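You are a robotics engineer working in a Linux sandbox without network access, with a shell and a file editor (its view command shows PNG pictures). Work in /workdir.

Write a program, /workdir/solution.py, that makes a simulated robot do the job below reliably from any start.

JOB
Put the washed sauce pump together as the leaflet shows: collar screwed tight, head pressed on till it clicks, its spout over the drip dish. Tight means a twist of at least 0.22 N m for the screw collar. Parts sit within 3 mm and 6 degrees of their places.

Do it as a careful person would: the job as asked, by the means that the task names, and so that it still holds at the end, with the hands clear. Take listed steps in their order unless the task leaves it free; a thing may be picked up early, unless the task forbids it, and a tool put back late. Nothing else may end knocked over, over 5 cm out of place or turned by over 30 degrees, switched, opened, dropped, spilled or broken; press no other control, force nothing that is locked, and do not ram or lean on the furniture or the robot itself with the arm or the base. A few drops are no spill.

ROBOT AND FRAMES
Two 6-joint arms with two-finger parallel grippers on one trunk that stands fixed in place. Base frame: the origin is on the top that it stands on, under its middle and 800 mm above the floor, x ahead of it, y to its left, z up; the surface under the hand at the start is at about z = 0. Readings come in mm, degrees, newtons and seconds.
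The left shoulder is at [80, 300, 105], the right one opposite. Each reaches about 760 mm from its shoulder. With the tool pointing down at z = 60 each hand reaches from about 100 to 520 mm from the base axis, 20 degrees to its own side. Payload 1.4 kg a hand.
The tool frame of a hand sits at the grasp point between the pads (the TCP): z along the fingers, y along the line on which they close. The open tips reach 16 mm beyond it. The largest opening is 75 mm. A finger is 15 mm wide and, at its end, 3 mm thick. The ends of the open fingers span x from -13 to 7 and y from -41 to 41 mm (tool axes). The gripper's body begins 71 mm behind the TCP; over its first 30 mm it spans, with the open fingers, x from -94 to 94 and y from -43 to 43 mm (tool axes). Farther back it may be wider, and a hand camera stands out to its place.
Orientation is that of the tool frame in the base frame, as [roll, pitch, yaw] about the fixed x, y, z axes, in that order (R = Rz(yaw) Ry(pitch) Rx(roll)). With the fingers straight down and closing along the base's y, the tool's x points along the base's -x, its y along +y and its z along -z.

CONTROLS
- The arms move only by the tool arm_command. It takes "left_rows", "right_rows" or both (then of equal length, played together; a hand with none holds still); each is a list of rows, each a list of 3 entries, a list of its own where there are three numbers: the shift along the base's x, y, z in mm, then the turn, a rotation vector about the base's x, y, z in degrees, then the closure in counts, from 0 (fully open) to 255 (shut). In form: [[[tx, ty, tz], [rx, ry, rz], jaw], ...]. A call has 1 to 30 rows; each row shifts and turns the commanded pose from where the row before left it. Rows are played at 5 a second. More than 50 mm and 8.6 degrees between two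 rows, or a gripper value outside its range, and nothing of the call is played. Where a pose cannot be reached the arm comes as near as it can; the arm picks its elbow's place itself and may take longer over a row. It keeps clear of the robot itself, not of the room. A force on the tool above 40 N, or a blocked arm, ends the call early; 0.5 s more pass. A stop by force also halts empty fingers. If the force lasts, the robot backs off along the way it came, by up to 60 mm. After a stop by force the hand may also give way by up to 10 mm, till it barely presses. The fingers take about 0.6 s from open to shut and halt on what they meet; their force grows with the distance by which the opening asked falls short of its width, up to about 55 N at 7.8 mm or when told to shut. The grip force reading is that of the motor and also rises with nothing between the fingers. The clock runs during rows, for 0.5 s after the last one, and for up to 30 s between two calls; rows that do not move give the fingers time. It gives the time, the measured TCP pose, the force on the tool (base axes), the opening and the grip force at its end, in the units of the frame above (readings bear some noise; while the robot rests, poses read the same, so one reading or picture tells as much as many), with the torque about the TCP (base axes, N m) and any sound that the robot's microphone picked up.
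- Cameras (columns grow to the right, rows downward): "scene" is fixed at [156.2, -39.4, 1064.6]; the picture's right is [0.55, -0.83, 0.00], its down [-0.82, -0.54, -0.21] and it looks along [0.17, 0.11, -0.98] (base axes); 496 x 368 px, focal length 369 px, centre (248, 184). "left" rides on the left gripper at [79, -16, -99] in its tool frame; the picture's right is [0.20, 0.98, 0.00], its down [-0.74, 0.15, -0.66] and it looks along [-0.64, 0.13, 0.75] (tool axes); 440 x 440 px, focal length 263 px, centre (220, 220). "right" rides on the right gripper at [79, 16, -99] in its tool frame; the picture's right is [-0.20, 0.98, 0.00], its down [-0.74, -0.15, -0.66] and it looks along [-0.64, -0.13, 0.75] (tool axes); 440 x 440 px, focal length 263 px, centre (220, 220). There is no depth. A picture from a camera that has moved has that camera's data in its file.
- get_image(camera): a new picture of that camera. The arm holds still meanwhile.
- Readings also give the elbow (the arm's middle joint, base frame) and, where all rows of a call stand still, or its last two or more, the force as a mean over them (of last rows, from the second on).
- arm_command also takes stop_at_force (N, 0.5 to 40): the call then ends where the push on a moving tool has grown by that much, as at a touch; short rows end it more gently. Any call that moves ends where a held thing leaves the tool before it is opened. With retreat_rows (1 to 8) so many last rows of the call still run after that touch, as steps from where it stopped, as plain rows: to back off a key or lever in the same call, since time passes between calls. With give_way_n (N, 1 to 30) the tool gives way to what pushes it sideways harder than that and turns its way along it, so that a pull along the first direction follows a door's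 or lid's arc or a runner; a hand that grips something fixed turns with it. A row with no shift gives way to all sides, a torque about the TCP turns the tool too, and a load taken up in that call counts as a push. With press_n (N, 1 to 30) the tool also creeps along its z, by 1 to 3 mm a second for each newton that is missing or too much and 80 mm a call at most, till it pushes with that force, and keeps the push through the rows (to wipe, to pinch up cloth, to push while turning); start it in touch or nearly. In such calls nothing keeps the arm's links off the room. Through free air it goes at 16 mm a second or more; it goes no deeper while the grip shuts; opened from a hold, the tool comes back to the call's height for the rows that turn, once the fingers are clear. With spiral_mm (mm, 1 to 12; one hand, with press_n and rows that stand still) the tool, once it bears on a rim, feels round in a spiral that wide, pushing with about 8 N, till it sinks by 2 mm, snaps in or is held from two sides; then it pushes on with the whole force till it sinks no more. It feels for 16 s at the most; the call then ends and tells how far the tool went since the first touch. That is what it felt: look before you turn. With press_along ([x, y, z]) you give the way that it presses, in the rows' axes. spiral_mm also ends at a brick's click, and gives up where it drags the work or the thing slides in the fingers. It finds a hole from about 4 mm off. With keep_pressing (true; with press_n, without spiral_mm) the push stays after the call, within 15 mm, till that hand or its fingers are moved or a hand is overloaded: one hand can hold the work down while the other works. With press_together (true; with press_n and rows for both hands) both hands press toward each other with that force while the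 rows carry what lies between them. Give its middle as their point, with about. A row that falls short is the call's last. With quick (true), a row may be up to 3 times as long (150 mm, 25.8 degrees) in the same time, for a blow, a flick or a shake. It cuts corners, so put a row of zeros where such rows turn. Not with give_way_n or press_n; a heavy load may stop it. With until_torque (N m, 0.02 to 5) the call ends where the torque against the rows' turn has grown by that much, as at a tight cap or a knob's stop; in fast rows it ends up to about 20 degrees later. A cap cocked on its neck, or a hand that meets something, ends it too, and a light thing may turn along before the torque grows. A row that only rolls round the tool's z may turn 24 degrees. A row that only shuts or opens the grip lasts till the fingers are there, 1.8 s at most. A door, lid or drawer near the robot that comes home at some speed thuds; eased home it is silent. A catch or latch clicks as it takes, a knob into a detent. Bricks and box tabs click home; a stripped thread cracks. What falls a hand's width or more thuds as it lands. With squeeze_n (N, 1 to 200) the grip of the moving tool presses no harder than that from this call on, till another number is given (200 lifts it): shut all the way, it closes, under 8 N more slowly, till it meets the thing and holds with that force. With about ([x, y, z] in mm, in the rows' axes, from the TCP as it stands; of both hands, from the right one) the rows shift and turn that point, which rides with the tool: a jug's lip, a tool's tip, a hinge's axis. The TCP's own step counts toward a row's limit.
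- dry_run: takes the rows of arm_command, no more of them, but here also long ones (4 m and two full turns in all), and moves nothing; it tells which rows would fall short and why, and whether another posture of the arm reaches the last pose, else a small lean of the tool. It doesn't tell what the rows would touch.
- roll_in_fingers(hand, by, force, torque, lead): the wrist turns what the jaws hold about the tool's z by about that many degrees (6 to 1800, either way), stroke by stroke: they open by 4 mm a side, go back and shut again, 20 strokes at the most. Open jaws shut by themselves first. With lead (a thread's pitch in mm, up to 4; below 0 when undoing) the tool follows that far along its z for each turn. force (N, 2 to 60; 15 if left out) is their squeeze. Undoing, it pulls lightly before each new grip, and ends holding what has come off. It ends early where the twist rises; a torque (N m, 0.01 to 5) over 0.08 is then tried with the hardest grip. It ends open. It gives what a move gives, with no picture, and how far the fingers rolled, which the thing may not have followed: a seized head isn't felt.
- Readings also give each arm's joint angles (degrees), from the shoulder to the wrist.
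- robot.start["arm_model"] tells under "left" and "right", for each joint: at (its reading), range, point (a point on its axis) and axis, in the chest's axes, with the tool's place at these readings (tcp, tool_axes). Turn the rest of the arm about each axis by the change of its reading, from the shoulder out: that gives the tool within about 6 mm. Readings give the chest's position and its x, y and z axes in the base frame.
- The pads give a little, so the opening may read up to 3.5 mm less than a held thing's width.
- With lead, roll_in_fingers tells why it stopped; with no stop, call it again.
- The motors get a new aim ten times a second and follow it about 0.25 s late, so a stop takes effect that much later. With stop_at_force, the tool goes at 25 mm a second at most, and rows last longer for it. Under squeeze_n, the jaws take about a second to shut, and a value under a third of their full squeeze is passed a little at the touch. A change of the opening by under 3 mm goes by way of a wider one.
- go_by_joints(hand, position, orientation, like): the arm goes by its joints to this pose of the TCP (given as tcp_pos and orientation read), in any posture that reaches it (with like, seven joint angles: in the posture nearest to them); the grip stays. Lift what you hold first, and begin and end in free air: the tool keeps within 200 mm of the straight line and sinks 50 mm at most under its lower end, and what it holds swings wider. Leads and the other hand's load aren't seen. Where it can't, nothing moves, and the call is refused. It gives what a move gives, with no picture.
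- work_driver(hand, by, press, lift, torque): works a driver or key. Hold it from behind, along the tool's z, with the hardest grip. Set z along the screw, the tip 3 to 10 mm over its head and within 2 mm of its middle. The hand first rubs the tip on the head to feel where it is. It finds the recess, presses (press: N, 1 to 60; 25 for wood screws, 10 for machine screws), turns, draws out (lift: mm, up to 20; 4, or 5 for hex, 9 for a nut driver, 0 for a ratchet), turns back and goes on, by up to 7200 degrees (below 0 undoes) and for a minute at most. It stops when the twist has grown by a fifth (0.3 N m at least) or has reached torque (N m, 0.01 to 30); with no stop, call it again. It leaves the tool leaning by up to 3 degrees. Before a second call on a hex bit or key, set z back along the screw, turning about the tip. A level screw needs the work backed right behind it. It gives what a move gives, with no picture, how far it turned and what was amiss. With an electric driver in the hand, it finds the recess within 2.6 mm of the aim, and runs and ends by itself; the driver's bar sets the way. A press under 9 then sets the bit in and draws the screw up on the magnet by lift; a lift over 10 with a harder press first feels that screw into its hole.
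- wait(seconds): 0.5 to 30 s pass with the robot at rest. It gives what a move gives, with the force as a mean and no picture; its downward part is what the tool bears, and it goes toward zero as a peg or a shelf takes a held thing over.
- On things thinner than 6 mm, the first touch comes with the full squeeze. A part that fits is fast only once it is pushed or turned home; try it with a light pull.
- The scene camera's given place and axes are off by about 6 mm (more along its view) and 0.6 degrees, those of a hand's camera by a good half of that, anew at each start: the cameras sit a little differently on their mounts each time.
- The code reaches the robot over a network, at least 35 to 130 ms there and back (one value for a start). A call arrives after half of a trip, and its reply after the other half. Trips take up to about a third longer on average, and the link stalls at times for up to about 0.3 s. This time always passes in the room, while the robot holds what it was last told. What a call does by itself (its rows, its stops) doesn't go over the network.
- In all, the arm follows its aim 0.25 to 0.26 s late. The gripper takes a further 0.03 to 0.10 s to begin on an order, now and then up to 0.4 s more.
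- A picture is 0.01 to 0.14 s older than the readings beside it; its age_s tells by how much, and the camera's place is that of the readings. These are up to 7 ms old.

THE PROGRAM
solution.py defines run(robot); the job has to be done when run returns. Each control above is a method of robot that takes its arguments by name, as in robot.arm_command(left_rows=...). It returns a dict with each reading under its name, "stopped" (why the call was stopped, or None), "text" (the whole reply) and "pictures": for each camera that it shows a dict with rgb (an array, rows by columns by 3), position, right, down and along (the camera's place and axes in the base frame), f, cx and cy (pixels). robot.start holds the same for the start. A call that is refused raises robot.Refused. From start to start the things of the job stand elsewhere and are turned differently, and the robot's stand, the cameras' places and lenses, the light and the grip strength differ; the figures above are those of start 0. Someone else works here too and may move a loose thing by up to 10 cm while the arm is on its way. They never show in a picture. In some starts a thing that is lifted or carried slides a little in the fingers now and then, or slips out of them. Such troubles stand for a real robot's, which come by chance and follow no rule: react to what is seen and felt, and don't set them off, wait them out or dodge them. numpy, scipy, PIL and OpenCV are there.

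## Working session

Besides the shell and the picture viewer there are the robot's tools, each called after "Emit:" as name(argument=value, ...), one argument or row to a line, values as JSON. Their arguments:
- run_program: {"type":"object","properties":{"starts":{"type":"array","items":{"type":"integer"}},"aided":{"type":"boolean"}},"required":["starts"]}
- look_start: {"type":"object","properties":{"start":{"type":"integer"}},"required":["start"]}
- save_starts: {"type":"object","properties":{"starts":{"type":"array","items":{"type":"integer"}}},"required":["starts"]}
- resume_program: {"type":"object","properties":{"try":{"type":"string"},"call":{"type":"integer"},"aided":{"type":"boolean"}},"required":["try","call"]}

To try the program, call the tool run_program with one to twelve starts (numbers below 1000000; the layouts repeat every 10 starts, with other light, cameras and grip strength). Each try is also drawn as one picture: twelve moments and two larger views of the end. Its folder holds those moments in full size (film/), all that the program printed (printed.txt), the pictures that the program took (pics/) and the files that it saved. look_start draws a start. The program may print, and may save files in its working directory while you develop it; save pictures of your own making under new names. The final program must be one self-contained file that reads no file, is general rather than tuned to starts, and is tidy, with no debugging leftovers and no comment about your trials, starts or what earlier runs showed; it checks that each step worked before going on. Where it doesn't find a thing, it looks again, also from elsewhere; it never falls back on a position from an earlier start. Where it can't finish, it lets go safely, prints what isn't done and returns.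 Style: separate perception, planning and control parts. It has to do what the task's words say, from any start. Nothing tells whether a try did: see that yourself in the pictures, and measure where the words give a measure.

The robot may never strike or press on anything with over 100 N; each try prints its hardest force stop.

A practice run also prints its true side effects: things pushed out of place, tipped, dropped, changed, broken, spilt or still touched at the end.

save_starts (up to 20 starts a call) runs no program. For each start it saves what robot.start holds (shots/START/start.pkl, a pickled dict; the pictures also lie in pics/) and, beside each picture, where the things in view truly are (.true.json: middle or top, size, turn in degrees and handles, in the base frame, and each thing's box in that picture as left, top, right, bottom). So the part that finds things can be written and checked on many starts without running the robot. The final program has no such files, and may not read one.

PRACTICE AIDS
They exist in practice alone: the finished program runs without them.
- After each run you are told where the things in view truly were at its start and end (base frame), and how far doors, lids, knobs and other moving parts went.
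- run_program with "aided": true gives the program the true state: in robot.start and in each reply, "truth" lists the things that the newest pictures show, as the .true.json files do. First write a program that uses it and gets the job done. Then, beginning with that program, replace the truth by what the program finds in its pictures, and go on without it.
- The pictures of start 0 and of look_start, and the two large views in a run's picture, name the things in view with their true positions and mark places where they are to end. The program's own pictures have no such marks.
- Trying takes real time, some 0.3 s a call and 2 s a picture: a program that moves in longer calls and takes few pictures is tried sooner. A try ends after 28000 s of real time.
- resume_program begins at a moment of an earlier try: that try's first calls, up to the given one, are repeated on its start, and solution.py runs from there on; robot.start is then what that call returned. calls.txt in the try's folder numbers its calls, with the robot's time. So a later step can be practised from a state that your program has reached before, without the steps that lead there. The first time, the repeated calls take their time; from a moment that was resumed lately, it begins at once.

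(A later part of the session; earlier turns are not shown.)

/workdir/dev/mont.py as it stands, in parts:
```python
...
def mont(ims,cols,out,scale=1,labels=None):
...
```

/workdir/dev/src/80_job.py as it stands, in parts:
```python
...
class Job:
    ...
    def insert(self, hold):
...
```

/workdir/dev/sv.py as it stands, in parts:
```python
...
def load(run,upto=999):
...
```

```bash
cd /workdir; grep -v " \. [lr] \| look \|truth" runs/010_start23/trace.txt | cut -c1-170 | head -150
```

```text
  0    0 survey
  3    8  tour . 150.00
  5   13  tour . 150.00
  7   18  tour . 150.00
  9   23  tour . 150.00
 41  128  locate (345.0 153.1 48.0)(-0.0 0.0)-96 stand .
 41  128  -> locate [1.13,(353.6 -121.4 47.8)(0.1 0.2)-25] 35.0s
 41  128  locate (344.3 153.4 47.9)(-0.0 0.0)-96 lid .
 41  128  -> locate [1.07,(456.3 225.0 53.3)(-2.0 4.8)73] 8.6s
 41  128  locate (344.7 153.5 47.9)(-0.0 0.0)-96 head .
 41  128  -> locate [1.11,(333.5 252.9 65.7)(-0.0 0.4)-6] 13.9s
 41  128  locate (344.7 153.4 48.0)(-0.0 0.0)-96 dish .
 41  128  -> locate [1.25,(270.6 266.3 55.6)(-0.4 -0.2)73] 7.1s
 41  128  locate (344.9 153.4 48.1)(0.0 0.0)-96 collar .
 41  128  -> locate [1.16,(365.0 116.0 54.9)(-0.1 0.3)-0] 0.9s
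 41  128  locate (344.9 153.3 48.2)(0.0 0.0)-96 barrel .
 41  128  -> locate [1.09,(433.0 103.6 54.4)(0.0 0.2)0] 1.1s
 41  128  locate (344.9 153.3 48.1)(0.0 0.1)-96 spring .
 41  128  -> locate [1.11,(269.1 77.1 55.3)(0.2 0.5)0] 1.0s
 41  128  locate (344.9 153.3 48.1)(0.0 0.0)-96 piston .
 41  128  -> locate [0.92,(494.4 -13.9 48.2)(0.1 -0.2)-0] 1.1s
 41  128  locate (344.9 153.4 48.1)(0.0 0.0)-96 ball .
 41  128  -> locate [0.90,(269.0 36.8 55.1)(-0.0 0.0)-0] 1.1s
 41  128 fit dish
 41  128  plan_transfer dish .
 41  128  -> plan_transfer [left m17.0 w69 b7 lean-10,(264.9 143.3 54.0)(0.0 0.0)0] 3.3s
 41  128  pick dish left m17.0 w69 b7 lean-10
 50  179  set_down dish (264.9 143.3 54.0)(0.0 0.0)0
 50  179   bring dish None (264.9 143.3 54.0)(0.0 0.0)0 6 0 1
 51  183   -> bring None dish@(-1.3 1.3 25.2)(-0.1 -0.2)0 
 51  183   align dish@(-1.3 1.3 25.2)(-0.1 -0.2)0 10.00 .
 54  190   -> align None dish@(-0.4 0.6 10.5)(-0.2 -0.1)-0 
 54  190   sink dish@(-0.4 0.6 10.5)(-0.2 -0.1)-0 -2 1
 57  197   -> sink False dish@(0.7 0.2 2.2)(0.0 -0.6)0 
 57  197   release dish@(0.7 0.2 2.2)(0.0 -0.6)0
 59  202   -> release None dish 
 60  202  -> set_down None dish 
 60  202  plan_transfer dish .
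 60  202  -> plan_transfer [right m14.4 w69 b10 lean-30,None] 0.4s
 60  202  pick dish right m14.4 w69 b10 lean-30
 69  226  insert dish
 69  226   bring dish stand (0.0 -52.4 7.5)(0.0 0.0)0 7 0 2
 70  232   -> bring None dish@(-2.3 -1.8 27.0)(0.2 0.3)0 
 70  232   post_observer dish@(-2.3 -1.8 27.0)(0.2 0.3)0 7 0
 70  232    plan_view left . . . .
 71  237   -> post_observer [right,left] dish@(-2.4 -1.9 26.8)(0.2 0.3)0 
 73  237   enter dish@(-2.9 -2.7 26.0)(0.1 0.4)-0 7 0 [right,left]
 73  237    align dish@(-2.9 -2.7 26.0)(0.1 0.4)-0 14.00 [right,left]
 80  254    -> align None dish@(-0.4 0.3 13.6)(0.1 0.2)-0 
 80  254    sink dish@(-0.4 0.3 13.6)(0.1 0.2)-0 -1 3
 83  261    -> sink True dish@(0.2 1.8 -0.2)(0.9 -0.6)0 
 83  261   -> enter None dish@(0.2 1.8 -0.2)(0.9 -0.6)0 
 83  261   sink dish@(0.2 1.8 -0.2)(0.9 -0.6)0 -5 2 3
 84  263   -> sink True dish@(1.0 2.0 -0.3)(0.9 -0.4)-0 
 86  263   release dish@(0.0 2.8 -0.7)(1.4 -0.4)0
 88  269   -> release None dish 
 88  269   check_seat dish [right,left]
 90  269   -> check_seat None dish 
 90  269  -> insert None dish 
 90  269 fit lid
 90  269  plan_transfer lid .
 90  269  -> plan_transfer [left m14.2 w39 b10 lean-36,None] 0.3s
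 90  269  pick lid left m14.2 w39 b10 lean-36
100  294  insert lid
100  294   bring lid stand (0.0 32.0 90.0)(0.0 0.0)0 10 0 2
101  300   -> bring None lid@(-5.3 5.7 18.2)(1.4 2.3)1 
101  300   post_observer lid@(-5.3 5.7 18.2)(1.4 2.3)1 10 0
101  300    plan_view right . . . .
102  303   -> post_observer [left,right] lid@(-4.8 5.7 18.1)(1.5 2.4)1 
104  303   enter lid@(-4.8 6.3 18.3)(1.4 2.9)1 10 0 [left,right]
104  303    align lid@(-4.8 6.3 18.3)(1.4 2.9)1 17.00 [left,right]
110  317    -> align None lid@(-0.0 -0.5 15.6)(0.1 0.5)-0 
110  317    sink lid@(-0.0 -0.5 15.6)(0.1 0.5)-0 2 6
111  320    -> sink True lid@(-1.4 0.4 5.5)(-0.3 -0.2)0 
111  320   -> enter None lid@(-1.4 0.4 5.5)(-0.3 -0.2)0 
111  320   sink lid@(-1.4 0.4 5.5)(-0.3 -0.2)0 -5 2 3
112  322   -> sink True lid@(-1.3 1.0 -0.4)(-0.3 -0.3)0 
114  322   release lid@(-0.0 0.1 -0.1)(-0.2 -0.5)0
116  329   -> release None lid 
116  329   check_seat lid [left,right]
118  329   -> check_seat None lid 
118  329  -> insert None lid 
118  329 fit barrel
118  329  plan_transfer barrel .
118  329  -> plan_transfer [right m14.3 w37 b6 lean-43,None] 0.2s
118  329  pick barrel right m14.3 w37 b6 lean-43
128  352  insert barrel
128  352   bring barrel lid (0.0 0.0 -56.0)(0.0 0.0)0 85 14 36
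129  356   -> bring None barrel@(-0.3 -0.4 101.3)(-0.6 0.2)1 
129  356   post_observer barrel@(-0.3 -0.4 101.3)(-0.6 0.2)1 85 14
129  356    plan_view left . . . .
130  361   -> post_observer [right,left] barrel@(-0.3 -0.5 101.3)(-0.6 0.2)1 
132  361   enter barrel@(-1.1 -0.4 101.0)(-0.6 0.3)1 85 14 [right,left]
132  361    align barrel@(-1.1 -0.4 101.0)(-0.6 0.3)1 92.00 [right,left]
136  369    -> align None barrel@(-0.4 0.2 91.8)(-0.1 -0.0)0 
136  369    sink barrel@(-0.4 0.2 91.8)(-0.1 -0.0)0 77 81
137  372    -> sink True barrel@(0.4 -1.0 76.7)(-0.2 0.1)0 
137  372   -> enter None barrel@(0.4 -1.0 76.7)(-0.2 0.1)0 
137  372   sink barrel@(0.4 -1.0 76.7)(-0.2 0.1)0 14 17 4
138  377   -> sink True barrel@(-0.1 -0.7 14.1)(-0.0 0.0)0 
140  377   release barrel@(0.0 -0.2 14.2)(0.1 -0.0)0
142  383   -> release None barrel 
142  383   check_seat barrel [right,left]
144  383   -> check_seat None barrel 
144  383  -> insert None barrel 
144  383 fit ball
144  383  plan_transfer ball .
144  383  -> plan_transfer [right m13.9 w14 b12 lean-24,None] 0.3s
144  383  pick ball right m13.9 w14 b12 lean-24
155  409  insert ball
155  409   bring ball barrel (0.0 0.0 4.0)(0.0 0.0)0 84 85 36
156  412   -> bring None ball@(-1.6 0.5 103.9)(0.4 -0.3)0 
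156  412   post_observer ball@(-1.6 0.5 103.9)(0.4 -0.3)0 84 85
156  412    plan_view left . . . .
157  416   -> post_observer [right,left] ball@(-1.5 0.9 103.5)(0.1 -0.0)-0 
159  416   align ball@(-3.1 1.8 104.2)(0.1 -0.1)0 92.00 [right,left]
163  424   -> align None ball@(-0.3 -0.5 93.8)(0.1 0.0)-0 
163  424   sink ball@(-0.3 -0.5 93.8)(0.1 0.0)-0 85 87
164  427   -> sink True ball@(-0.4 0.7 83.9)(-0.0 -0.0)0 
166  427   release ball@(-0.3 0.5 84.0)(-0.0 -0.0)0
168  432   -> release None ball 
168  432   check_seat ball [right,left]
168  432   -> check_seat None ball 
168  432  -> insert None ball 
168  432 fit spring
168  432  plan_transfer spring .
168  432  -> plan_transfer [right m15.4 w18 b6 lean-30,None] 0.3s
168  432  pick spring right m15.4 w18 b6 lean-30
178  454  insert spring
178  454   bring spring barrel (0.0 0.0 20.0)(0.0 0.0)0 68 53 36
179  459   -> bring None spring@(-0.0 0.3 86.1)(-0.3 -0.0)-0 
179  459   post_observer spring@(-0.0 0.3 86.1)(-0.3 -0.0)-0 68 53
179  459    plan_view left . . . .
180  463   -> post_observer [right,left] spring@(-0.1 0.4 86.0)(-0.3 -0.0)-0 
182  463   enter spring@(4.6 -5.0 86.2)(0.9 -1.8)-0 68 53 [right,left]
182  463    align spring@(4.6 -5.0 86.2)(0.9 -1.8)-0 75.00 [right,left]
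189  480    -> align None spring@(-0.2 -0.3 75.5)(-0.1 0.1)0 
189  480    sink spring@(-0.2 -0.3 75.5)(-0.1 0.1)0 60 64
190  483    -> sink True spring@(-0.2 0.9 58.8)(-0.0 0.1)0 
190  483   -> enter None spring@(-0.2 0.9 58.8)(-0.0 0.1)0 
190  483   sink spring@(-0.2 0.9 58.8)(-0.0 0.1)0 53 56 4
191  485   -> sink True spring@(0.3 0.2 52.6)(0.0 0.0)0 
193  485   release spring@(0.3 -0.8 52.7)(-0.1 0.1)0
195  491   -> release None spring 
195  491   check_seat spring [right,left]
195  491   -> check_seat None spring 
195  491  -> insert None spring 
195  491 fit piston
195  491  plan_transfer piston .
195  491  -> plan_transfer [left m14.7 w10 b4 lean-43,None] 0.2s
```

```bash
cd /workdir; awk '/fit piston/{f=1} f' runs/010_start23/trace.txt | grep -v " \. [lr] \| look \|truth\|-> release\|plan_view\|-> bring\|-> post_\| post_obs" | cut -c1-130 | head -130
```

```text
195  491 fit piston
195  491  plan_transfer piston .
195  491  -> plan_transfer [left m14.7 w10 b4 lean-43,None] 0.2s
195  491  pick piston left m14.7 w10 b4 lean-43
204  511  insert piston
204  511   bring piston barrel (0.0 0.0 60.0)(0.0 0.0)0 28 0 36
208  519   enter piston@(0.7 -1.4 46.9)(-0.2 0.5)-1 28 0 [left,right]
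208  519    align piston@(0.7 -1.4 46.9)(-0.2 0.5)-1 35.00 [left,right]
212  526    -> align None piston@(-0.4 0.4 36.2)(-0.0 0.0)0 
212  526    sink piston@(-0.4 0.4 36.2)(-0.0 0.0)0 20 24
213  530    -> sink True piston@(0.1 -0.3 18.3)(0.1 0.1)-0 
213  530   -> enter None piston@(0.1 -0.3 18.3)(0.1 0.1)-0 
213  530   sink piston@(0.1 -0.3 18.3)(0.1 0.1)-0 -5 2 3
214  533   -> sink True piston@(1.5 -0.8 0.3)(-0.3 -0.9)-0 
216  533   release piston@(2.5 -0.4 0.6)(-0.3 -1.0)-0
218  539   check_seat piston [left,right]
220  539   -> check_seat None piston 
220  539  -> insert None piston 
220  539 fit collar
220  539  plan_transfer collar .
220  539  -> plan_transfer [right m14.2 w52 b9 lean-30,None] 0.3s
220  539  pick collar right m14.2 w52 b9 lean-30
230  565  insert collar
230  565   bring collar lid (0.0 0.0 26.0)(0.0 0.0)0 39 0 36
234  573   enter collar@(-0.5 -1.1 58.2)(-0.9 0.5)1 39 0 [right,left]
234  573    align collar@(-0.5 -1.1 58.2)(-0.9 0.5)1 46.00 [right,left]
240  587    -> align None collar@(-0.6 0.1 45.2)(-0.1 0.3)0 
240  587    sink collar@(-0.6 0.1 45.2)(-0.1 0.3)0 31 35
241  590    -> sink True collar@(0.0 -0.1 31.5)(0.0 -0.1)-0 
241  590   -> enter None collar@(0.0 -0.1 31.5)(0.0 -0.1)-0 
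241  590   sink collar@(0.9 -0.3 31.5)(0.0 -0.1)-0 -5 2 3
244  598   -> sink False collar@(0.9 0.4 3.0)(1.7 -1.2)-0 
246  598   release collar@(1.0 0.1 3.8)(1.9 -1.3)-0
248  604   check_seat collar [right,left]
250  604   -> check_seat None collar 
250  604  -> insert None collar 
250  604 screw_collar
250  604  plan_strokes .
250  604  -> plan_strokes [right,-0.63,2.09,0.00] 0.0s
311  757  tighten right .
316  772  -> tighten False 
322  780  tighten right .
327  794  -> tighten False 
333  803  tighten right .
338  817  -> tighten False 
344  826  tighten right .
349  840  -> tighten False 
355  849  tighten right .
358  858  -> tighten True 
362  863 fit head
362  863  plan_transfer head .
362  863  -> plan_transfer [right m14.0 w39 b4 lean-50,None] 0.3s
362  863  pick head right m14.0 w39 b4 lean-50
364  869   shows head True
366  873   shows head True
372  885  insert head
372  885   bring head stand (0.0 32.0 152.0)(0.0 0.0)0 17 0 1
376  894   enter head@(2.1 -1.9 35.6)(0.5 0.7)-0 17 0 [right,left]
376  894    align head@(2.1 -1.9 35.6)(0.5 0.7)-0 24.00 [right,left]
382  908    -> align None head@(0.0 -0.6 23.2)(0.1 0.1)0 
382  908    sink head@(0.0 -0.6 23.2)(0.1 0.1)0 9 13
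385  915    -> sink False head@(1.4 1.5 13.2)(1.1 -0.8)-0 
388  919    align head@(0.4 0.2 26.1)(0.0 -0.2)-0 24.00 [right,left]
391  922    -> align None head@(0.2 -0.0 24.2)(-0.1 -0.1)0 
391  922    sink head@(0.2 -0.0 24.2)(-0.1 -0.1)0 9 13
393  927    -> sink True head@(0.8 1.6 12.9)(0.8 -0.5)0 
393  927   -> enter None head@(0.8 1.6 12.9)(0.8 -0.5)0 
393  927   press_head head@(0.8 1.6 12.9)(0.8 -0.5)0 [right,left]
393  927    sink head@(0.8 1.6 12.9)(0.8 -0.5)0 2.00 8.00
396  934    -> sink False head@(1.6 2.7 12.2)(3.1 -2.1)0 
401  949    !! Stopped stopped in row 10 (right hand): the arm was blocked; the commanded pose is now the measured one
401  949   !! Stopped stopped in row 10 (right hand): the arm was blocked; the commanded pose is now the measured one
401  949  recover .
402  952  insert head@(-3.6 -4.7 16.7)(-0.6 1.1)-1
402  952   bring head@(-3.6 -4.7 16.7)(-0.6 1.1)-1 stand (0.0 32.0 152.0)(0.0 0.0)0 17 0 1
407  960   enter head@(-5.9 -13.1 16.5)(-4.3 2.3)-1 17 0 [right,left]
407  960    align head@(-5.9 -13.1 16.5)(-4.3 2.3)-1 24.00 [right,left]
413  974    -> align None head@(0.5 0.2 24.3)(0.1 0.0)0 
413  974    sink head@(0.5 0.2 24.3)(0.1 0.0)0 9 13
416  981    -> sink False head@(1.1 1.6 14.8)(1.8 -1.2)-0 
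419  984    align head@(0.0 -0.3 24.2)(0.1 -0.0)-0 24.00 [right,left]
422  988    -> align None head@(-0.1 0.2 24.9)(0.0 0.0)0 
422  988    sink head@(-0.1 0.2 24.9)(0.0 0.0)0 9 13
425  996    -> sink False head@(1.0 0.4 14.5)(1.7 -1.1)-0 
425  996    circle head@(1.0 0.4 14.5)(1.7 -1.1)-0 7 13
428 1005    -> circle False head@(3.6 2.9 15.0)(1.4 -0.7)-0 
431 1009    align head@(-0.5 0.2 23.9)(0.1 0.0)-0 24.00 [right,left]
434 1012    -> align None head@(-0.5 0.4 23.8)(0.0 0.0)0 
434 1012    sink head@(-0.5 0.4 23.8)(0.0 0.0)0 9 13
437 1020    -> sink False head@(1.1 1.5 14.6)(1.8 -1.1)0 
437 1020    circle head@(1.1 1.5 14.6)(1.8 -1.1)0 7 13
440 1029    -> circle False head@(2.4 2.0 14.8)(1.4 -0.6)0 
443 1032    align head@(-0.4 0.0 23.7)(-0.2 0.1)0 24.00 [right,left]
450 1048    -> align None head@(-0.7 -0.2 24.4)(-0.1 0.0)0 
450 1048    sink head@(-0.7 -0.2 24.4)(-0.1 0.0)0 9 13
453 1056    -> sink False head@(0.4 0.9 14.4)(1.9 -0.9)0 
453 1056    circle head@(0.4 0.9 14.4)(1.9 -0.9)0 7 13
456 1065    -> circle False head@(2.9 3.5 15.0)(1.6 -1.1)0 
459 1068    !! Trouble the head does not go in
459 1068   !! Trouble the head does not go in
459 1068  recover .
460 1071  insert head@(-1.1 0.0 43.3)(-0.0 0.2)0
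460 1071   bring head@(-1.1 0.0 43.3)(-0.0 0.2)0 stand (0.0 32.0 152.0)(0.0 0.0)0 17 0 1
465 1079   enter head@(-0.7 0.1 37.2)(0.4 0.2)0 17 0 [right,left]
465 1079    align head@(-0.7 0.1 37.2)(0.4 0.2)0 24.00 [right,left]
470 1090    -> align None head@(0.4 0.1 23.6)(-0.1 0.0)-0 
470 1090    sink head@(0.4 0.1 23.6)(-0.1 0.0)-0 9 13
473 1097    -> sink False head@(0.4 0.9 15.6)(2.1 -1.2)0 
476 1101    align head@(-0.2 -0.7 24.0)(0.0 0.1)-0 24.00 [right,left]
483 1117    -> align None head@(-0.2 -0.5 23.9)(0.1 -0.0)0 
483 1117    sink head@(-0.2 -0.5 23.9)(0.1 -0.0)0 9 13
486 1124    -> sink False head@(0.6 2.1 15.1)(2.2 -1.4)0 
486 1124    circle head@(0.6 2.1 15.1)(2.2 -1.4)0 7 13
489 1133    -> circle False head@(1.6 3.0 15.4)(1.5 -1.1)0 
492 1137    align head@(-0.6 -0.6 22.6)(-0.1 -0.1)-0 24.00 [right,left]
497 1146    -> align None head@(-0.0 0.4 24.5)(0.0 -0.2)0 
497 1146    sink head@(-0.0 0.4 24.5)(0.0 -0.2)0 9 13
500 1154    -> sink False head@(0.8 0.4 15.3)(1.8 -1.2)-0 
500 1154    circle head@(0.8 0.4 15.3)(1.8 -1.2)-0 7 13
503 1163    -> circle False head@(2.8 3.9 15.9)(1.5 -0.8)0 
506 1167    align head@(-0.1 0.3 23.2)(-0.3 0.2)-0 24.00 [right,left]
511 1176    -> align None head@(-0.2 -0.4 22.5)(-0.4 0.2)-0 
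511 1176    sink head@(-0.2 -0.4 22.5)(-0.4 0.2)-0 9 13
514 1184    -> sink False head@(0.8 1.1 15.4)(1.9 -1.2)0 
514 1184    circle head@(0.8 1.1 15.4)(1.9 -1.2)0 7 13
517 1193    -> circle False head@(2.6 3.1 15.7)(1.6 -0.9)0 
520 1196    !! Trouble the head does not go in
520 1196   !! Trouble the head does not go in
520 1196  !! Trouble the head does not go in
520 1196 END cpu 178.597167853
```

View /workdir/runs/010_start23/film.png

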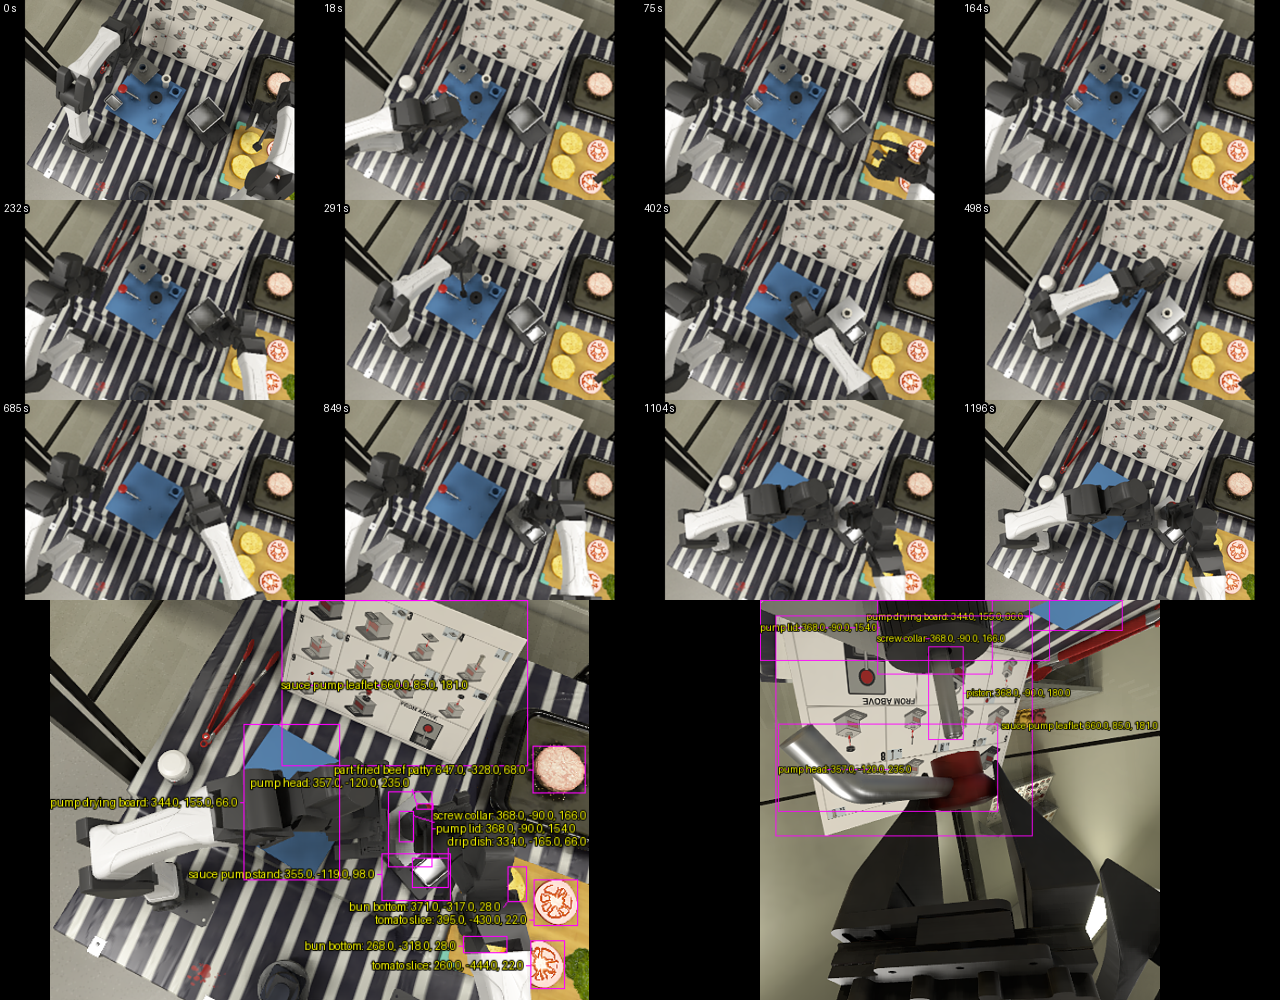

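```bash
cd /workdir; awk '$1>=370 && $1<=402' runs/010_start23/trace.txt | grep -v "truth\|-> release\|plan_view\|-> bring\|-> post_\| post_obs" | cut -c1-190; cat dev/mont.py; cat dev/util.py
```

```text
370  882   . r 5 at (329.2 248.9 88.6) lag (-1.1 -0.4 1.2) (-0.0 0.0 0.1) F (1.8 3.2 1.2) T (-0.07 0.07 0.00) gap 37.5 57.8   
371  885   . r 11 at (330.6 245.9 129.0) lag (0.2 -3.3 -3.5) (-0.5 0.3 0.1) F (2.0 4.4 0.8) T (-0.06 0.02 -0.05) gap 37.5 58.0   
372  885   look r head:NO
372  885  insert head
372  885   bring head stand (0.0 32.0 152.0)(0.0 0.0)0 17 0 1
373  890    . r 17 at (366.0 -100.3 260.7) lag (1.6 0.8 0.5) (0.0 0.1 0.0) F (1.0 0.6 0.4) T (0.03 -0.01 -0.03) gap 37.5 58.2   
374  894    . l 15 at (300.1 -7.5 334.0) lag (0.2 0.1 3.6) (-0.7 0.1 -0.2) F (-1.2 1.6 -2.5) T (-0.06 -0.02 -0.02) gap 75.0 0.1   
375  894   look r boar:0.69/85 pist:0.76/49 coll:0.74/61 head:NO
376  894   look l lid:0.91/55 pist:NO coll:0.80/86 head:0.68/25~(1.5 0.0 -0.5 0.1)
376  894   enter head@(2.1 -1.9 35.6)(0.5 0.7)-0 17 0 [right,left]
376  894    align head@(2.1 -1.9 35.6)(0.5 0.7)-0 24.00 [right,left]
377  898     . r 11 at (363.5 -98.2 248.8) lag (-1.2 -0.8 -0.5) (-0.3 0.5 0.1) F (-0.5 0.3 -0.9) T (0.00 -0.04 -0.01) gap 37.5 57.5   
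378  898     look r boar:0.72/69 lid:0.69/45 pist:NO coll:0.73/79 head:NO
379  898     look l lid:0.89/55 pist:NO coll:0.75/85 head:0.88/17
380  902     . r 11 at (366.2 -98.6 249.6) lag (1.2 -1.4 0.1) (-0.0 -0.2 -0.3) F (0.0 -1.1 -0.7) T (-0.01 0.02 -0.01) gap 37.5 57.6   
381  905     . r 11 at (364.7 -95.6 249.9) lag (-0.3 1.5 0.4) (0.1 0.0 0.2) F (-0.6 0.3 -0.6) T (-0.03 0.00 -0.01) gap 37.5 57.5   
382  908     . r 11 at (364.7 -97.8 248.8) lag (-0.2 -0.6 -0.8) (0.1 0.1 0.1) F (-1.2 -0.3 -1.3) T (0.00 -0.01 0.02) gap 37.5 58.1   
382  908    -> align None head@(0.0 -0.6 23.2)(0.1 0.1)0 
382  908    sink head@(0.0 -0.6 23.2)(0.1 0.1)0 9 13
383  911     . r 11 at (366.8 -95.5 238.7) lag (1.8 1.6 4.3) (0.3 -0.6 0.0) F (-0.5 -0.7 -1.8) T (-0.02 -0.03 0.01) gap 37.5 57.8   
384  913     . r 6 at (366.2 -97.2 238.7) lag (3.0 1.5 5.9) (0.4 -0.9 -0.1) F (0.6 0.8 1.9) T (0.00 0.02 -0.05) gap 37.5 57.7   
385  915     . r 6 at (366.4 -96.6 238.7) lag (4.5 2.0 7.4) (0.7 -1.2 -0.1) F (0.7 0.8 0.8) T (-0.02 -0.03 -0.01) gap 37.5 57.2   
385  915    -> sink False head@(1.4 1.5 13.2)(1.1 -0.8)-0 
386  915    look r boar:0.88/41 lid:0.81/48 coll:0.60/89 head:NO
387  915    look l lid:0.91/55 pist:NO coll:0.74/85 head:0.77/13
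388  919    . r 9 at (365.3 -97.4 251.9) lag (0.3 0.0 2.3) (-0.0 -0.2 -0.1) F (0.5 0.3 0.4) T (-0.04 0.00 0.02) gap 37.5 58.0   
388  919    align head@(0.4 0.2 26.1)(0.0 -0.2)-0 24.00 [right,left]
389  922     . r 11 at (365.1 -97.4 250.0) lag (0.2 0.1 0.2) (-0.1 -0.1 -0.1) F (-0.7 0.1 -0.8) T (0.02 0.00 -0.02) gap 37.5 58.2   
390  922     look r boar:0.71/69 lid:0.93/43 pist:0.69/49 coll:0.69/77 head:NO
391  922     look l lid:0.87/55 coll:0.86/84 head:0.83/18
391  922    -> align None head@(0.2 -0.0 24.2)(-0.1 -0.1)0 
391  922    sink head@(0.2 -0.0 24.2)(-0.1 -0.1)0 9 13
392  926     . r 11 at (366.6 -95.6 238.9) lag (1.6 1.6 4.1) (0.4 -0.7 0.1) F (0.9 0.2 1.1) T (0.03 0.00 -0.02) gap 37.5 58.2   
393  927     . r 6 at (366.0 -96.4 238.7) lag (2.7 2.4 5.6) (0.5 -0.9 0.1) F (-0.3 0.0 0.6) T (0.03 -0.01 0.00) gap 37.5 58.1   
393  927    -> sink True head@(0.8 1.6 12.9)(0.8 -0.5)0 
393  927   -> enter None head@(0.8 1.6 12.9)(0.8 -0.5)0 
393  927   press_head head@(0.8 1.6 12.9)(0.8 -0.5)0 [right,left]
393  927    sink head@(0.8 1.6 12.9)(0.8 -0.5)0 2.00 8.00
394  930     . r 8 at (368.7 -95.5 238.7) lag (3.8 1.6 11.0) (1.1 -1.5 0.1) F (-1.7 -0.6 0.6) T (0.03 0.00 -0.04) gap 37.5 57.4   
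395  932     . r 8 at (366.2 -94.5 238.0) lag (5.0 4.3 14.0) (1.6 -2.6 -0.1) F (0.0 -0.9 2.2) T (-0.02 0.01 -0.06) gap 37.5 58.0   
396  934     . r 7 at (366.1 -96.3 237.8) lag (6.2 5.2 17.3) (2.0 -3.2 0.1) F (0.8 0.6 1.8) T (-0.02 -0.04 -0.03) gap 37.5 57.3   
396  934    -> sink False head@(1.6 2.7 12.2)(3.1 -2.1)0 
397  937    . r 10 at (365.7 -96.5 237.1) lag (16.6 11.3 37.1) (4.7 -7.5 0.5) F (-1.8 -0.3 5.3) T (0.05 0.00 0.01) gap 37.5 57.9   
398  940    . r 11 at (363.1 -97.3 234.6) lag (35.1 24.4 67.4) (9.4 -14.6 0.7) F (0.0 0.0 11.5) T (0.03 0.04 0.01) gap 37.5 57.8   
399  943    . r 10 at (361.3 -97.3 230.3) lag (51.0 35.4 82.1) (12.5 -19.1 0.8) F (0.1 0.2 13.6) T (0.09 -0.04 -0.02) gap 37.5 58.2   
400  946    . r 10 at (359.6 -98.1 226.3) lag (66.6 45.2 95.1) (15.8 -23.7 1.0) F (0.0 0.1 17.3) T (0.07 -0.10 -0.04) gap 37.5 57.3   
401  949    . r 10 at (368.1 -91.8 242.5) lag (92.5 62.9 125.6) (21.6 -32.4 1.4) F (-0.9 -0.2 1.5) T (0.04 -0.03 0.01) gap 37.5 58.1  stopped in row 10 (right hand): the arm was blocked; the
401  949    !! Stopped stopped in row 10 (right hand): the arm was blocked; the commanded pose is now the measured one
401  949   !! Stopped stopped in row 10 (right hand): the arm was blocked; the commanded pose is now the measured one
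401  949  recover .
402  952   . r 8 at (360.1 -99.8 242.7) lag (-7.9 -7.9 -20.2) (-2.7 3.9 -0.4) F (2.7 2.2 2.2) T (0.03 -0.05 0.00) gap 37.5 58.0   
402  952  insert head@(-3.6 -4.7 16.7)(-0.6 1.1)-1
402  952   bring head@(-3.6 -4.7 16.7)(-0.6 1.1)-1 stand (0.0 32.0 152.0)(0.0 0.0)0 17 0 1
import cv2,sys,numpy as np
def mont(ims,cols,out,scale=1,labels=None):
    o=[]
    for i,im in enumerate(ims):
        if isinstance(im,str): im=cv2.imread(im)
        if scale!=1: im=cv2.resize(im,None,fx=scale,fy=scale,interpolation=cv2.INTER_CUBIC if scale>1 else cv2.INTER_AREA)
        im=np.ascontiguousarray(im).copy()
        if labels: cv2.putText(im,str(labels[i]),(3,14),0,0.45,(255,0,255),1,cv2.LINE_AA)
        o.append(im)
    H=max(i.shape[0] for i in o);W=max(i.shape[1] for i in o)
    o=[cv2.copyMakeBorder(i,0,H-i.shape[0],0,W-i.shape[1],0) for i in o]
    while len(o)%cols:o.append(np.zeros_like(o[0]))
    cv2.imwrite(out,np.vstack([np.hstack(o[i:i+cols]) for i in range(0,len(o),cols)]))
if __name__=='__main__':
    f=sys.argv[3:];mont(f,int(sys.argv[1]),'/workdir/dev/v/a.png',float(sys.argv[2]),[x.split('/')[-1][:-4] for x in f])
TN={'pump drying board':'board','sauce pump stand':'stand','drip dish':'dish','pump lid':'lid','pump barrel':'barrel','valve ball':'ball','return spring':'spring','piston':'piston','screw collar':'collar','pump head':'head'}
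def truth_pose(x):
    n=TN[x['name']];R=spin(2,rad(x['yaw']));c=np.array(x['centre'],float)
    off=np.array([0,33.5 if n=='head' else 0,-x['size'][2]/2])
    if n=='ball':R=np.eye(3)
    return Pose(c+R@off,R)
def given_camera(p):
    u,_,w=np.linalg.svd(np.c_[p['right'],p['down'],p['along']]);return Pose(p['position'],u@w)
def overlay(pic,B,seen=None,k=2,gamma=.7):
    im=cv2.resize((255*(pic.rgb[...,::-1]/255)**gamma).astype(np.uint8),None,fx=k,fy=k,interpolation=cv2.INTER_CUBIC)
    cam=B.pose(pic.camera+' camera')
    def dots(o,col):
        if len(o):
            for p in o.place(np.zeros(6))[0]: cv2.circle(im,tuple(int(v) for v in((p+.5)*k-.5)*16),13,col,-1,cv2.LINE_AA,4)
    for n in B.things():
        s=(seen or {}).get(n)
        dots(Outline(pic,cam,SHAPES[n],B.pose(n),B.blockers(pic.camera,n)),(0,255,0) if s else (0,0,255) if s is False else (0,200,255))
    if pic.camera in HANDS: dots(Outline(pic,cam,finger_outline(B.gaps[pic.camera]),B.pose(pic.camera),[]),(255,255,0))
    return im
```

```bash
cd /workdir/runs/010_start23; python3 ../../dev/mont.py 3 0.6 ov/372_right.jpg ov/378_right.jpg ov/379_left.jpg ov/386_right.jpg ov/387_left.jpg ov/391_left.jpg
```

```text
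(no output)
```

View /workdir/dev/v/a.png

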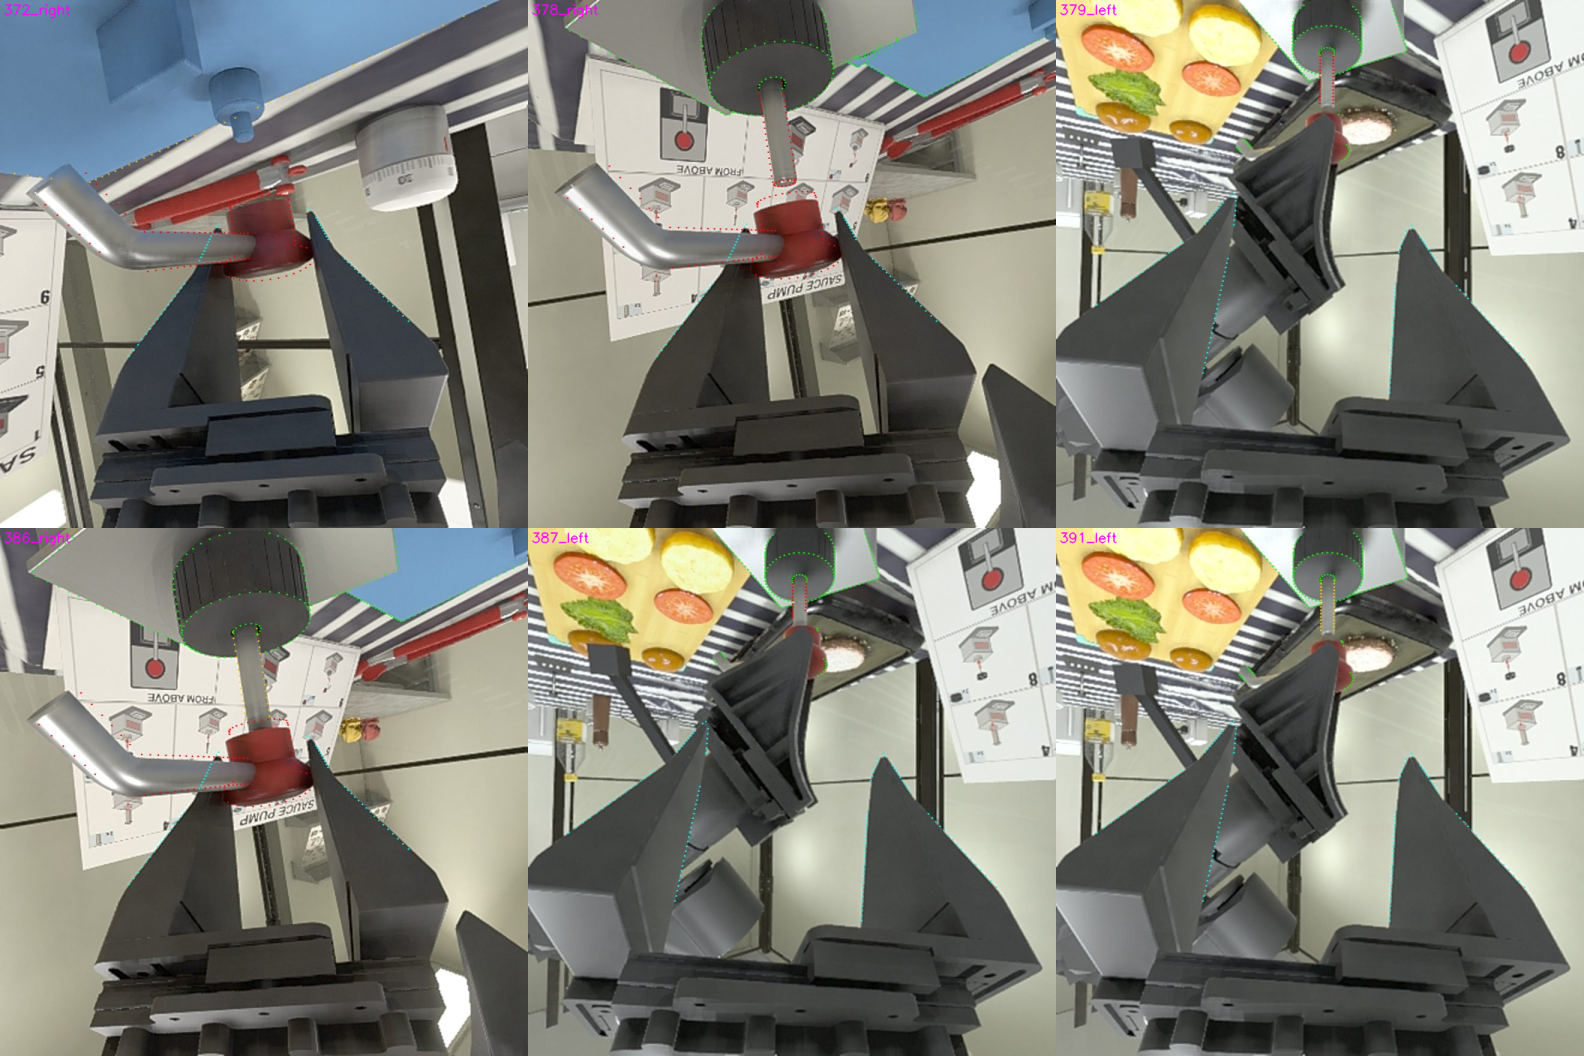

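```bash
cd /workdir/runs; python3 - <<'E'
import cv2,sys
sys.path.insert(0,'/workdir/dev')
from mont import mont
a=cv2.imread('010_start23/ov/378_right.jpg')[0:500,0:660]
b=cv2.imread('010_start23/ov/366_right.jpg')[0:500,100:760]
c=cv2.imread('010_start23/ov/364_right.jpg')[0:500,100:760]
d=cv2.imread('010_start23/ov/372_right.jpg')[100:600,0:660]
mont([a,b,c,d],2,'/workdir/dev/v/a.png',1.2)
E
awk '$1>=362 && $1<=372' 010_start23/trace.txt | grep -v "truth" | cut -c1-190;  grep truth 010_start23/trace.txt | tail -n 7 | cut -c1-160
```

```text
362  863  look r boar:0.74/61 lid:0.56/88 stan:0.97/70~(-1.0 0.8 0.5 0.2) head:NO pist:0.64/47 coll:0.78/91
362  863 fit head
362  863  plan_transfer head .
362  863  -> plan_transfer [right m14.0 w39 b4 lean-50,None] 0.3s
362  863  pick head right m14.0 w39 b4 lean-50
363  869   . r 22 at (313.3 209.3 133.1) lag (0.6 -1.1 5.3) (0.2 -0.3 0.1) F (2.6 3.2 1.6) T (-0.07 0.01 -0.01) gap 61.0 0.0   
364  869   look r boar:0.89/46 head:NO
364  869   shows head True
365  873   . r 14 at (323.3 233.3 105.6) lag (-0.7 0.3 -1.0) (-0.3 0.2 -0.1) F (0.1 0.2 -1.0) T (-0.01 0.00 0.02) gap 61.0 0.0   
366  873   look r boar:0.93/40 head:NO
366  873   shows head True
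367  876   . r 10 at (332.2 247.0 96.6) lag (0.9 -1.4 4.0) (0.3 -0.1 -0.1) F (0.2 0.1 0.0) T (-0.01 -0.01 0.04) gap 61.0 0.0   
368  878   . r 7 at (331.4 248.8 94.1) lag (1.1 -1.0 5.4) (0.4 -0.1 -0.1) F (2.4 2.7 1.6) T (-0.04 0.02 0.03) gap 61.0 0.1   
369  880   . r 6 at (330.1 248.1 88.5) lag (-0.2 -1.2 1.1) (0.0 0.1 -0.0) F (-0.7 0.0 0.4) T (0.01 0.06 0.01) gap 61.0 0.1   
370  882   . r 5 at (329.2 248.9 88.6) lag (-1.1 -0.4 1.2) (-0.0 0.0 0.1) F (1.8 3.2 1.2) T (-0.07 0.07 0.00) gap 37.5 57.8   
371  885   . r 11 at (330.6 245.9 129.0) lag (0.2 -3.3 -3.5) (-0.5 0.3 0.1) F (2.0 4.4 0.8) T (-0.06 0.02 -0.05) gap 37.5 58.0   
372  885   look r head:NO
372  885  insert head
372  885   bring head stand (0.0 32.0 152.0)(0.0 0.0)0 17 0 1
520 1196   truth ball [368.0, -91.0, 94.0] 86.0 136
520 1196   truth spring [368.0, -91.0, 123.0] 29.0 0
520 1196   truth piston [368.0, -90.0, 180.0] -84.0 0 belief off (0.1 -3.5 2.0) rel (0.4 -0.1 60.4)(-0.1 0.3)-0
520 1196   truth dish [334.0, -165.0, 66.0] -25.0 0 belief off (-2.4 -2.1 -0.8) rel (0.9 -50.5 5.5)(0.2 -0.6)-0
520 1196   truth collar [368.0, -90.0, 166.0] -24.0 0 belief off (-0.4 -3.1 1.3) rel (-0.1 0.0 17.0)(-0.4 -0.1)20
520 1196   truth head [357.0, -120.0, 235.0] -26.0 9 belief off (-2.6 -4.2 8.1) rel (16.3 0.1 14.8)(0.3 -121.0)-101
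520 1196   truth board [344.0, 155.0, 66.0] -96.0 0 belief off (1.0 -1.7 0.1) rel (344.9 153.3 48.1)(0.0 0.1)-96
```

View /workdir/dev/v/a.png

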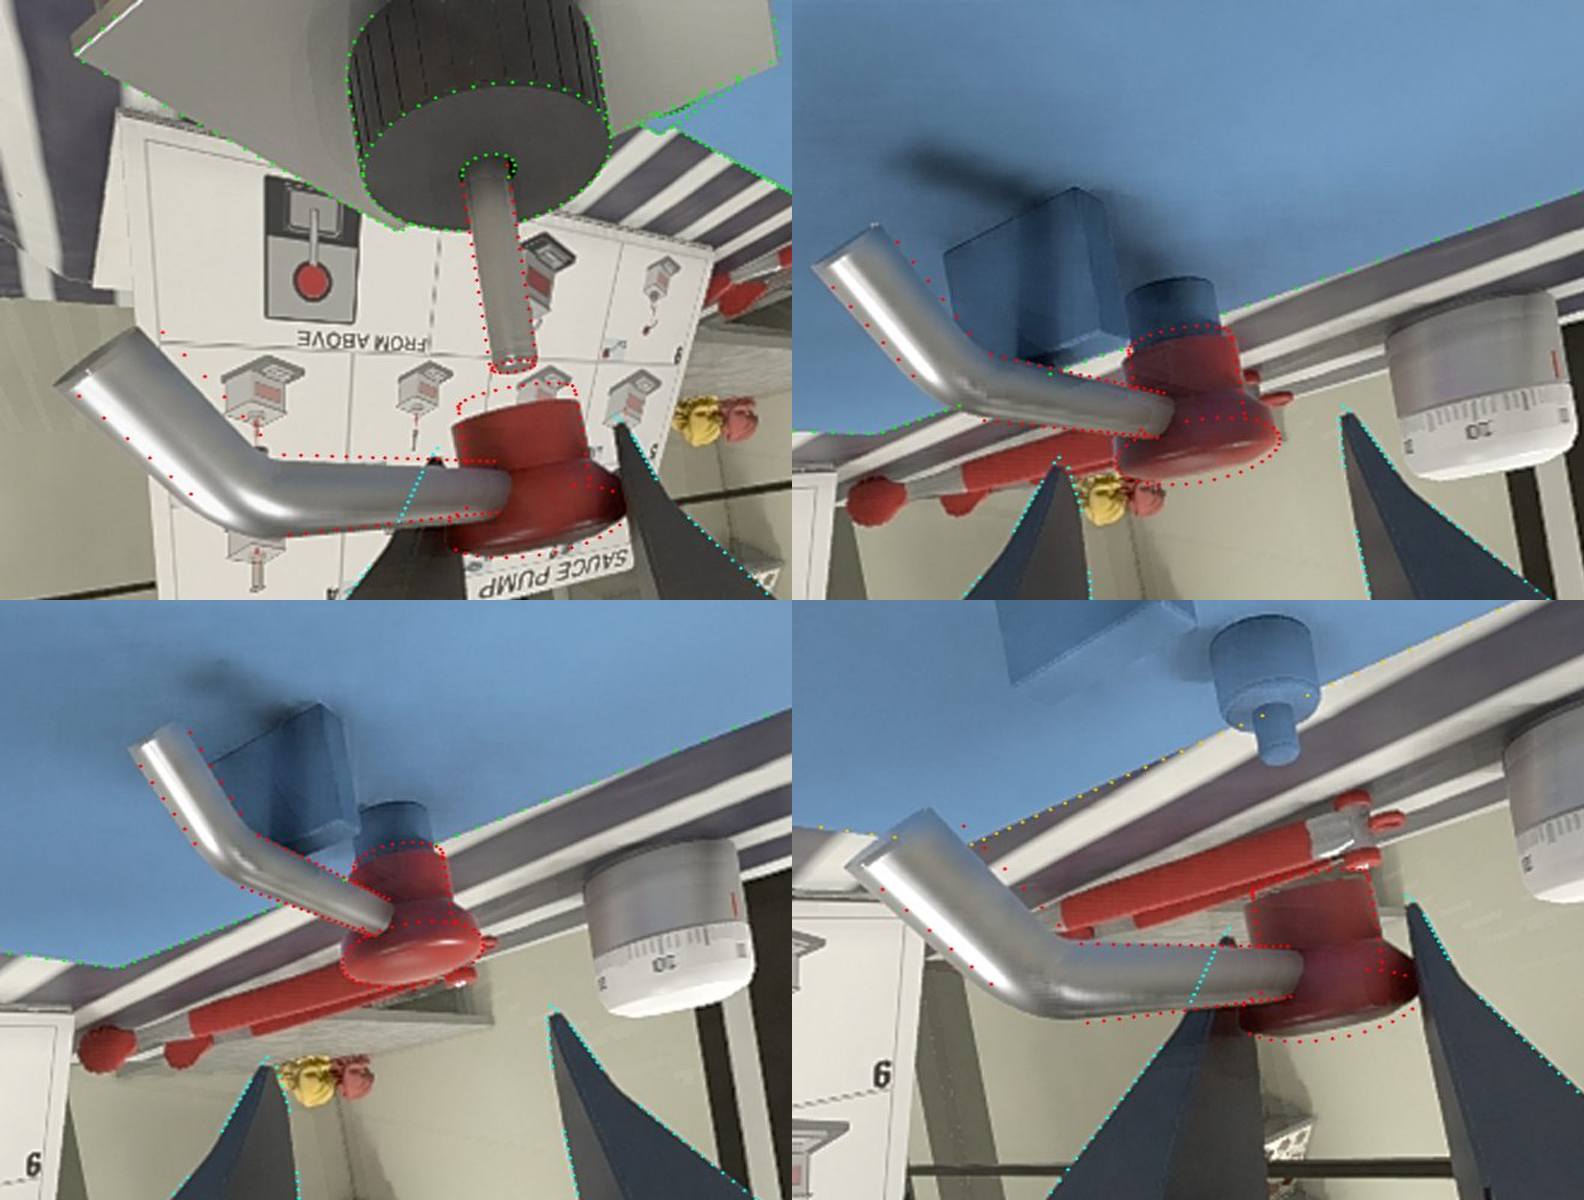

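```bash
cd /workdir/dev; cat tune2.py lib.py tp.py; python3 - <<'E'
import json,glob
for x in json.load(open(glob.glob('/workdir/shots/3/pics/*scene*.true.json')[0]))['things']:
    if 'size' in x: print(x['name'],x['size'],x['centre'])
E
```

```text
from crops import *
from scipy.optimize import minimize
import __main__
def boost(k):
    def pic(s):
        rgb=s.data['rgb'].astype(np.float32);g=rgb.mean(-1,keepdims=True)
        p=Picture(s.camera,s.data,np.clip(g+k*(rgb-g),0,400));p.rgb=s.data['rgb'];return p
    Shot.picture=pic
def score(views,shape,ret=False):
    tot=0;n=0;sup=0
    for vs in views:
        os_=[Outline(p,c,shape,po,[]) for p,c,po in vs];os_=[o for o in os_ if len(o)>8]
        m=fit_outlines(os_,spread(1.0,1.5))
        for o in os_:
            px,nn,_,_=o.place(m.twist);tot+=(sample(o.picture.field(.9),px[None])[0]*signature(nn,o.bright_left)).sum();n+=len(o)
        sup+=m.support/len(views)
    return (tot/n,sup) if ret else tot/n
def head(rs=5,zs=20,yb=-68,ye=-83,ze=4,rh=13,r=19.6,h=6.5,zd=27):
    return Shape().dome(zd,r,h).drum(17,24.5,29.5).column(rh,0,22).ring(rh,0).tube((0,-20,zs),(0,yb+2,zs),rs).tube((0,yb-1,zs-1),(0,ye,ze),rs)
if __name__=='__main__':
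  for k in (1,2,3):
    boost(k);print('boost',k)
    for n,cands in (('head',{rs:head(rs) for rs in (3.6,4.2,4.8,5.4)}),('ball',{r:Shape().dome(7,r,r) for r in (6,6.5,7,7.5)}),('spring',{r:Shape().ring(r,39).ring(r,1).column(r,0,39) for r in (8,8.5,9,9.5)}),('piston',{0:SHAPES['piston']}),('dish',{0:SHAPES['dish']}),('collar',{0:SHAPES['collar']}),('lid',{0:SHAPES['lid']})):
        views=[near_views(r,n,5) for r in RUNS[:10]]
        print(' ',n,{a:fmt(score(views,s,True),2) for a,s in cands.items()})
import glob,sys,pickle,time,os
os.environ.setdefault('OMP_NUM_THREADS','1');os.environ.setdefault('OPENBLAS_NUM_THREADS','1')
sys.path.insert(0,'/workdir/dev')
for _f in sorted(glob.glob('/workdir/dev/src/[0-9]*.py')): exec(compile(open(_f).read(),_f,'exec'))
exec(compile(open('/workdir/dev/util.py').read(),'/workdir/dev/util.py','exec'))
from mont import mont
np.set_printoptions(precision=2,suppress=True,linewidth=170)
from lib import *
def tape(run):
    f=open(f'/workdir/runs/{run}/tape.pkl','rb');o=[]
    while True:
        try:o.append(pickle.load(f))
        except EOFError:return o
def commanded(T):
    """(index, hand, q_cmd, reply, kwargs) by summing the rows."""
    c={h:forward(h,read_joints(T[0][2],h)) for h in HANDS};o=[]
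    for i,(n,k,r) in enumerate(T):
        for h in HANDS:
            if h+'_rows' in k:
                for t,w,j in k[h+'_rows']:c[h]=c[h].nudged(np.r_[t,rad(w)])
                if r['stopped'] or 'press_n' in k:c[h]=forward(h,read_joints(r,h))
                else:o.append((i,h,inverse(h,c[h])[0],r,k))
    return o
def jac(h,q):
    p,a,t=chain(h,q);return np.vstack([np.cross(a,t.p-p).T/1000,a.T])
sauce pump stand [124.0, 167.0, 100.0] [355.0, -119.0, 98.0]
pump lid [116.0, 96.0, 29.0] [456.0, 228.0, 68.0]
pump barrel [37.0, 37.0, 88.0] [433.0, 106.0, 98.0]
valve ball [14.0, 14.0, 14.0] [269.0, 38.0, 61.0]
return spring [19.0, 18.0, 40.0] [269.0, 78.0, 74.0]
piston [20.0, 20.0, 75.0] [494.0, -11.0, 86.0]
drip dish [69.0, 49.0, 20.0] [269.0, 268.0, 64.0]
screw collar [52.0, 52.0, 20.0] [365.0, 118.0, 64.0]
pump head [39.0, 106.0, 33.0] [329.0, 222.0, 80.0]
tongs [269.0, 45.0, 30.0] [507.0, 389.0, 63.0]
kitchen timer [62.0, 62.0, 34.0] [290.0, 400.0, 65.0]
pump drying board [250.0, 250.0, 36.0] [344.0, 155.0, 66.0]
```

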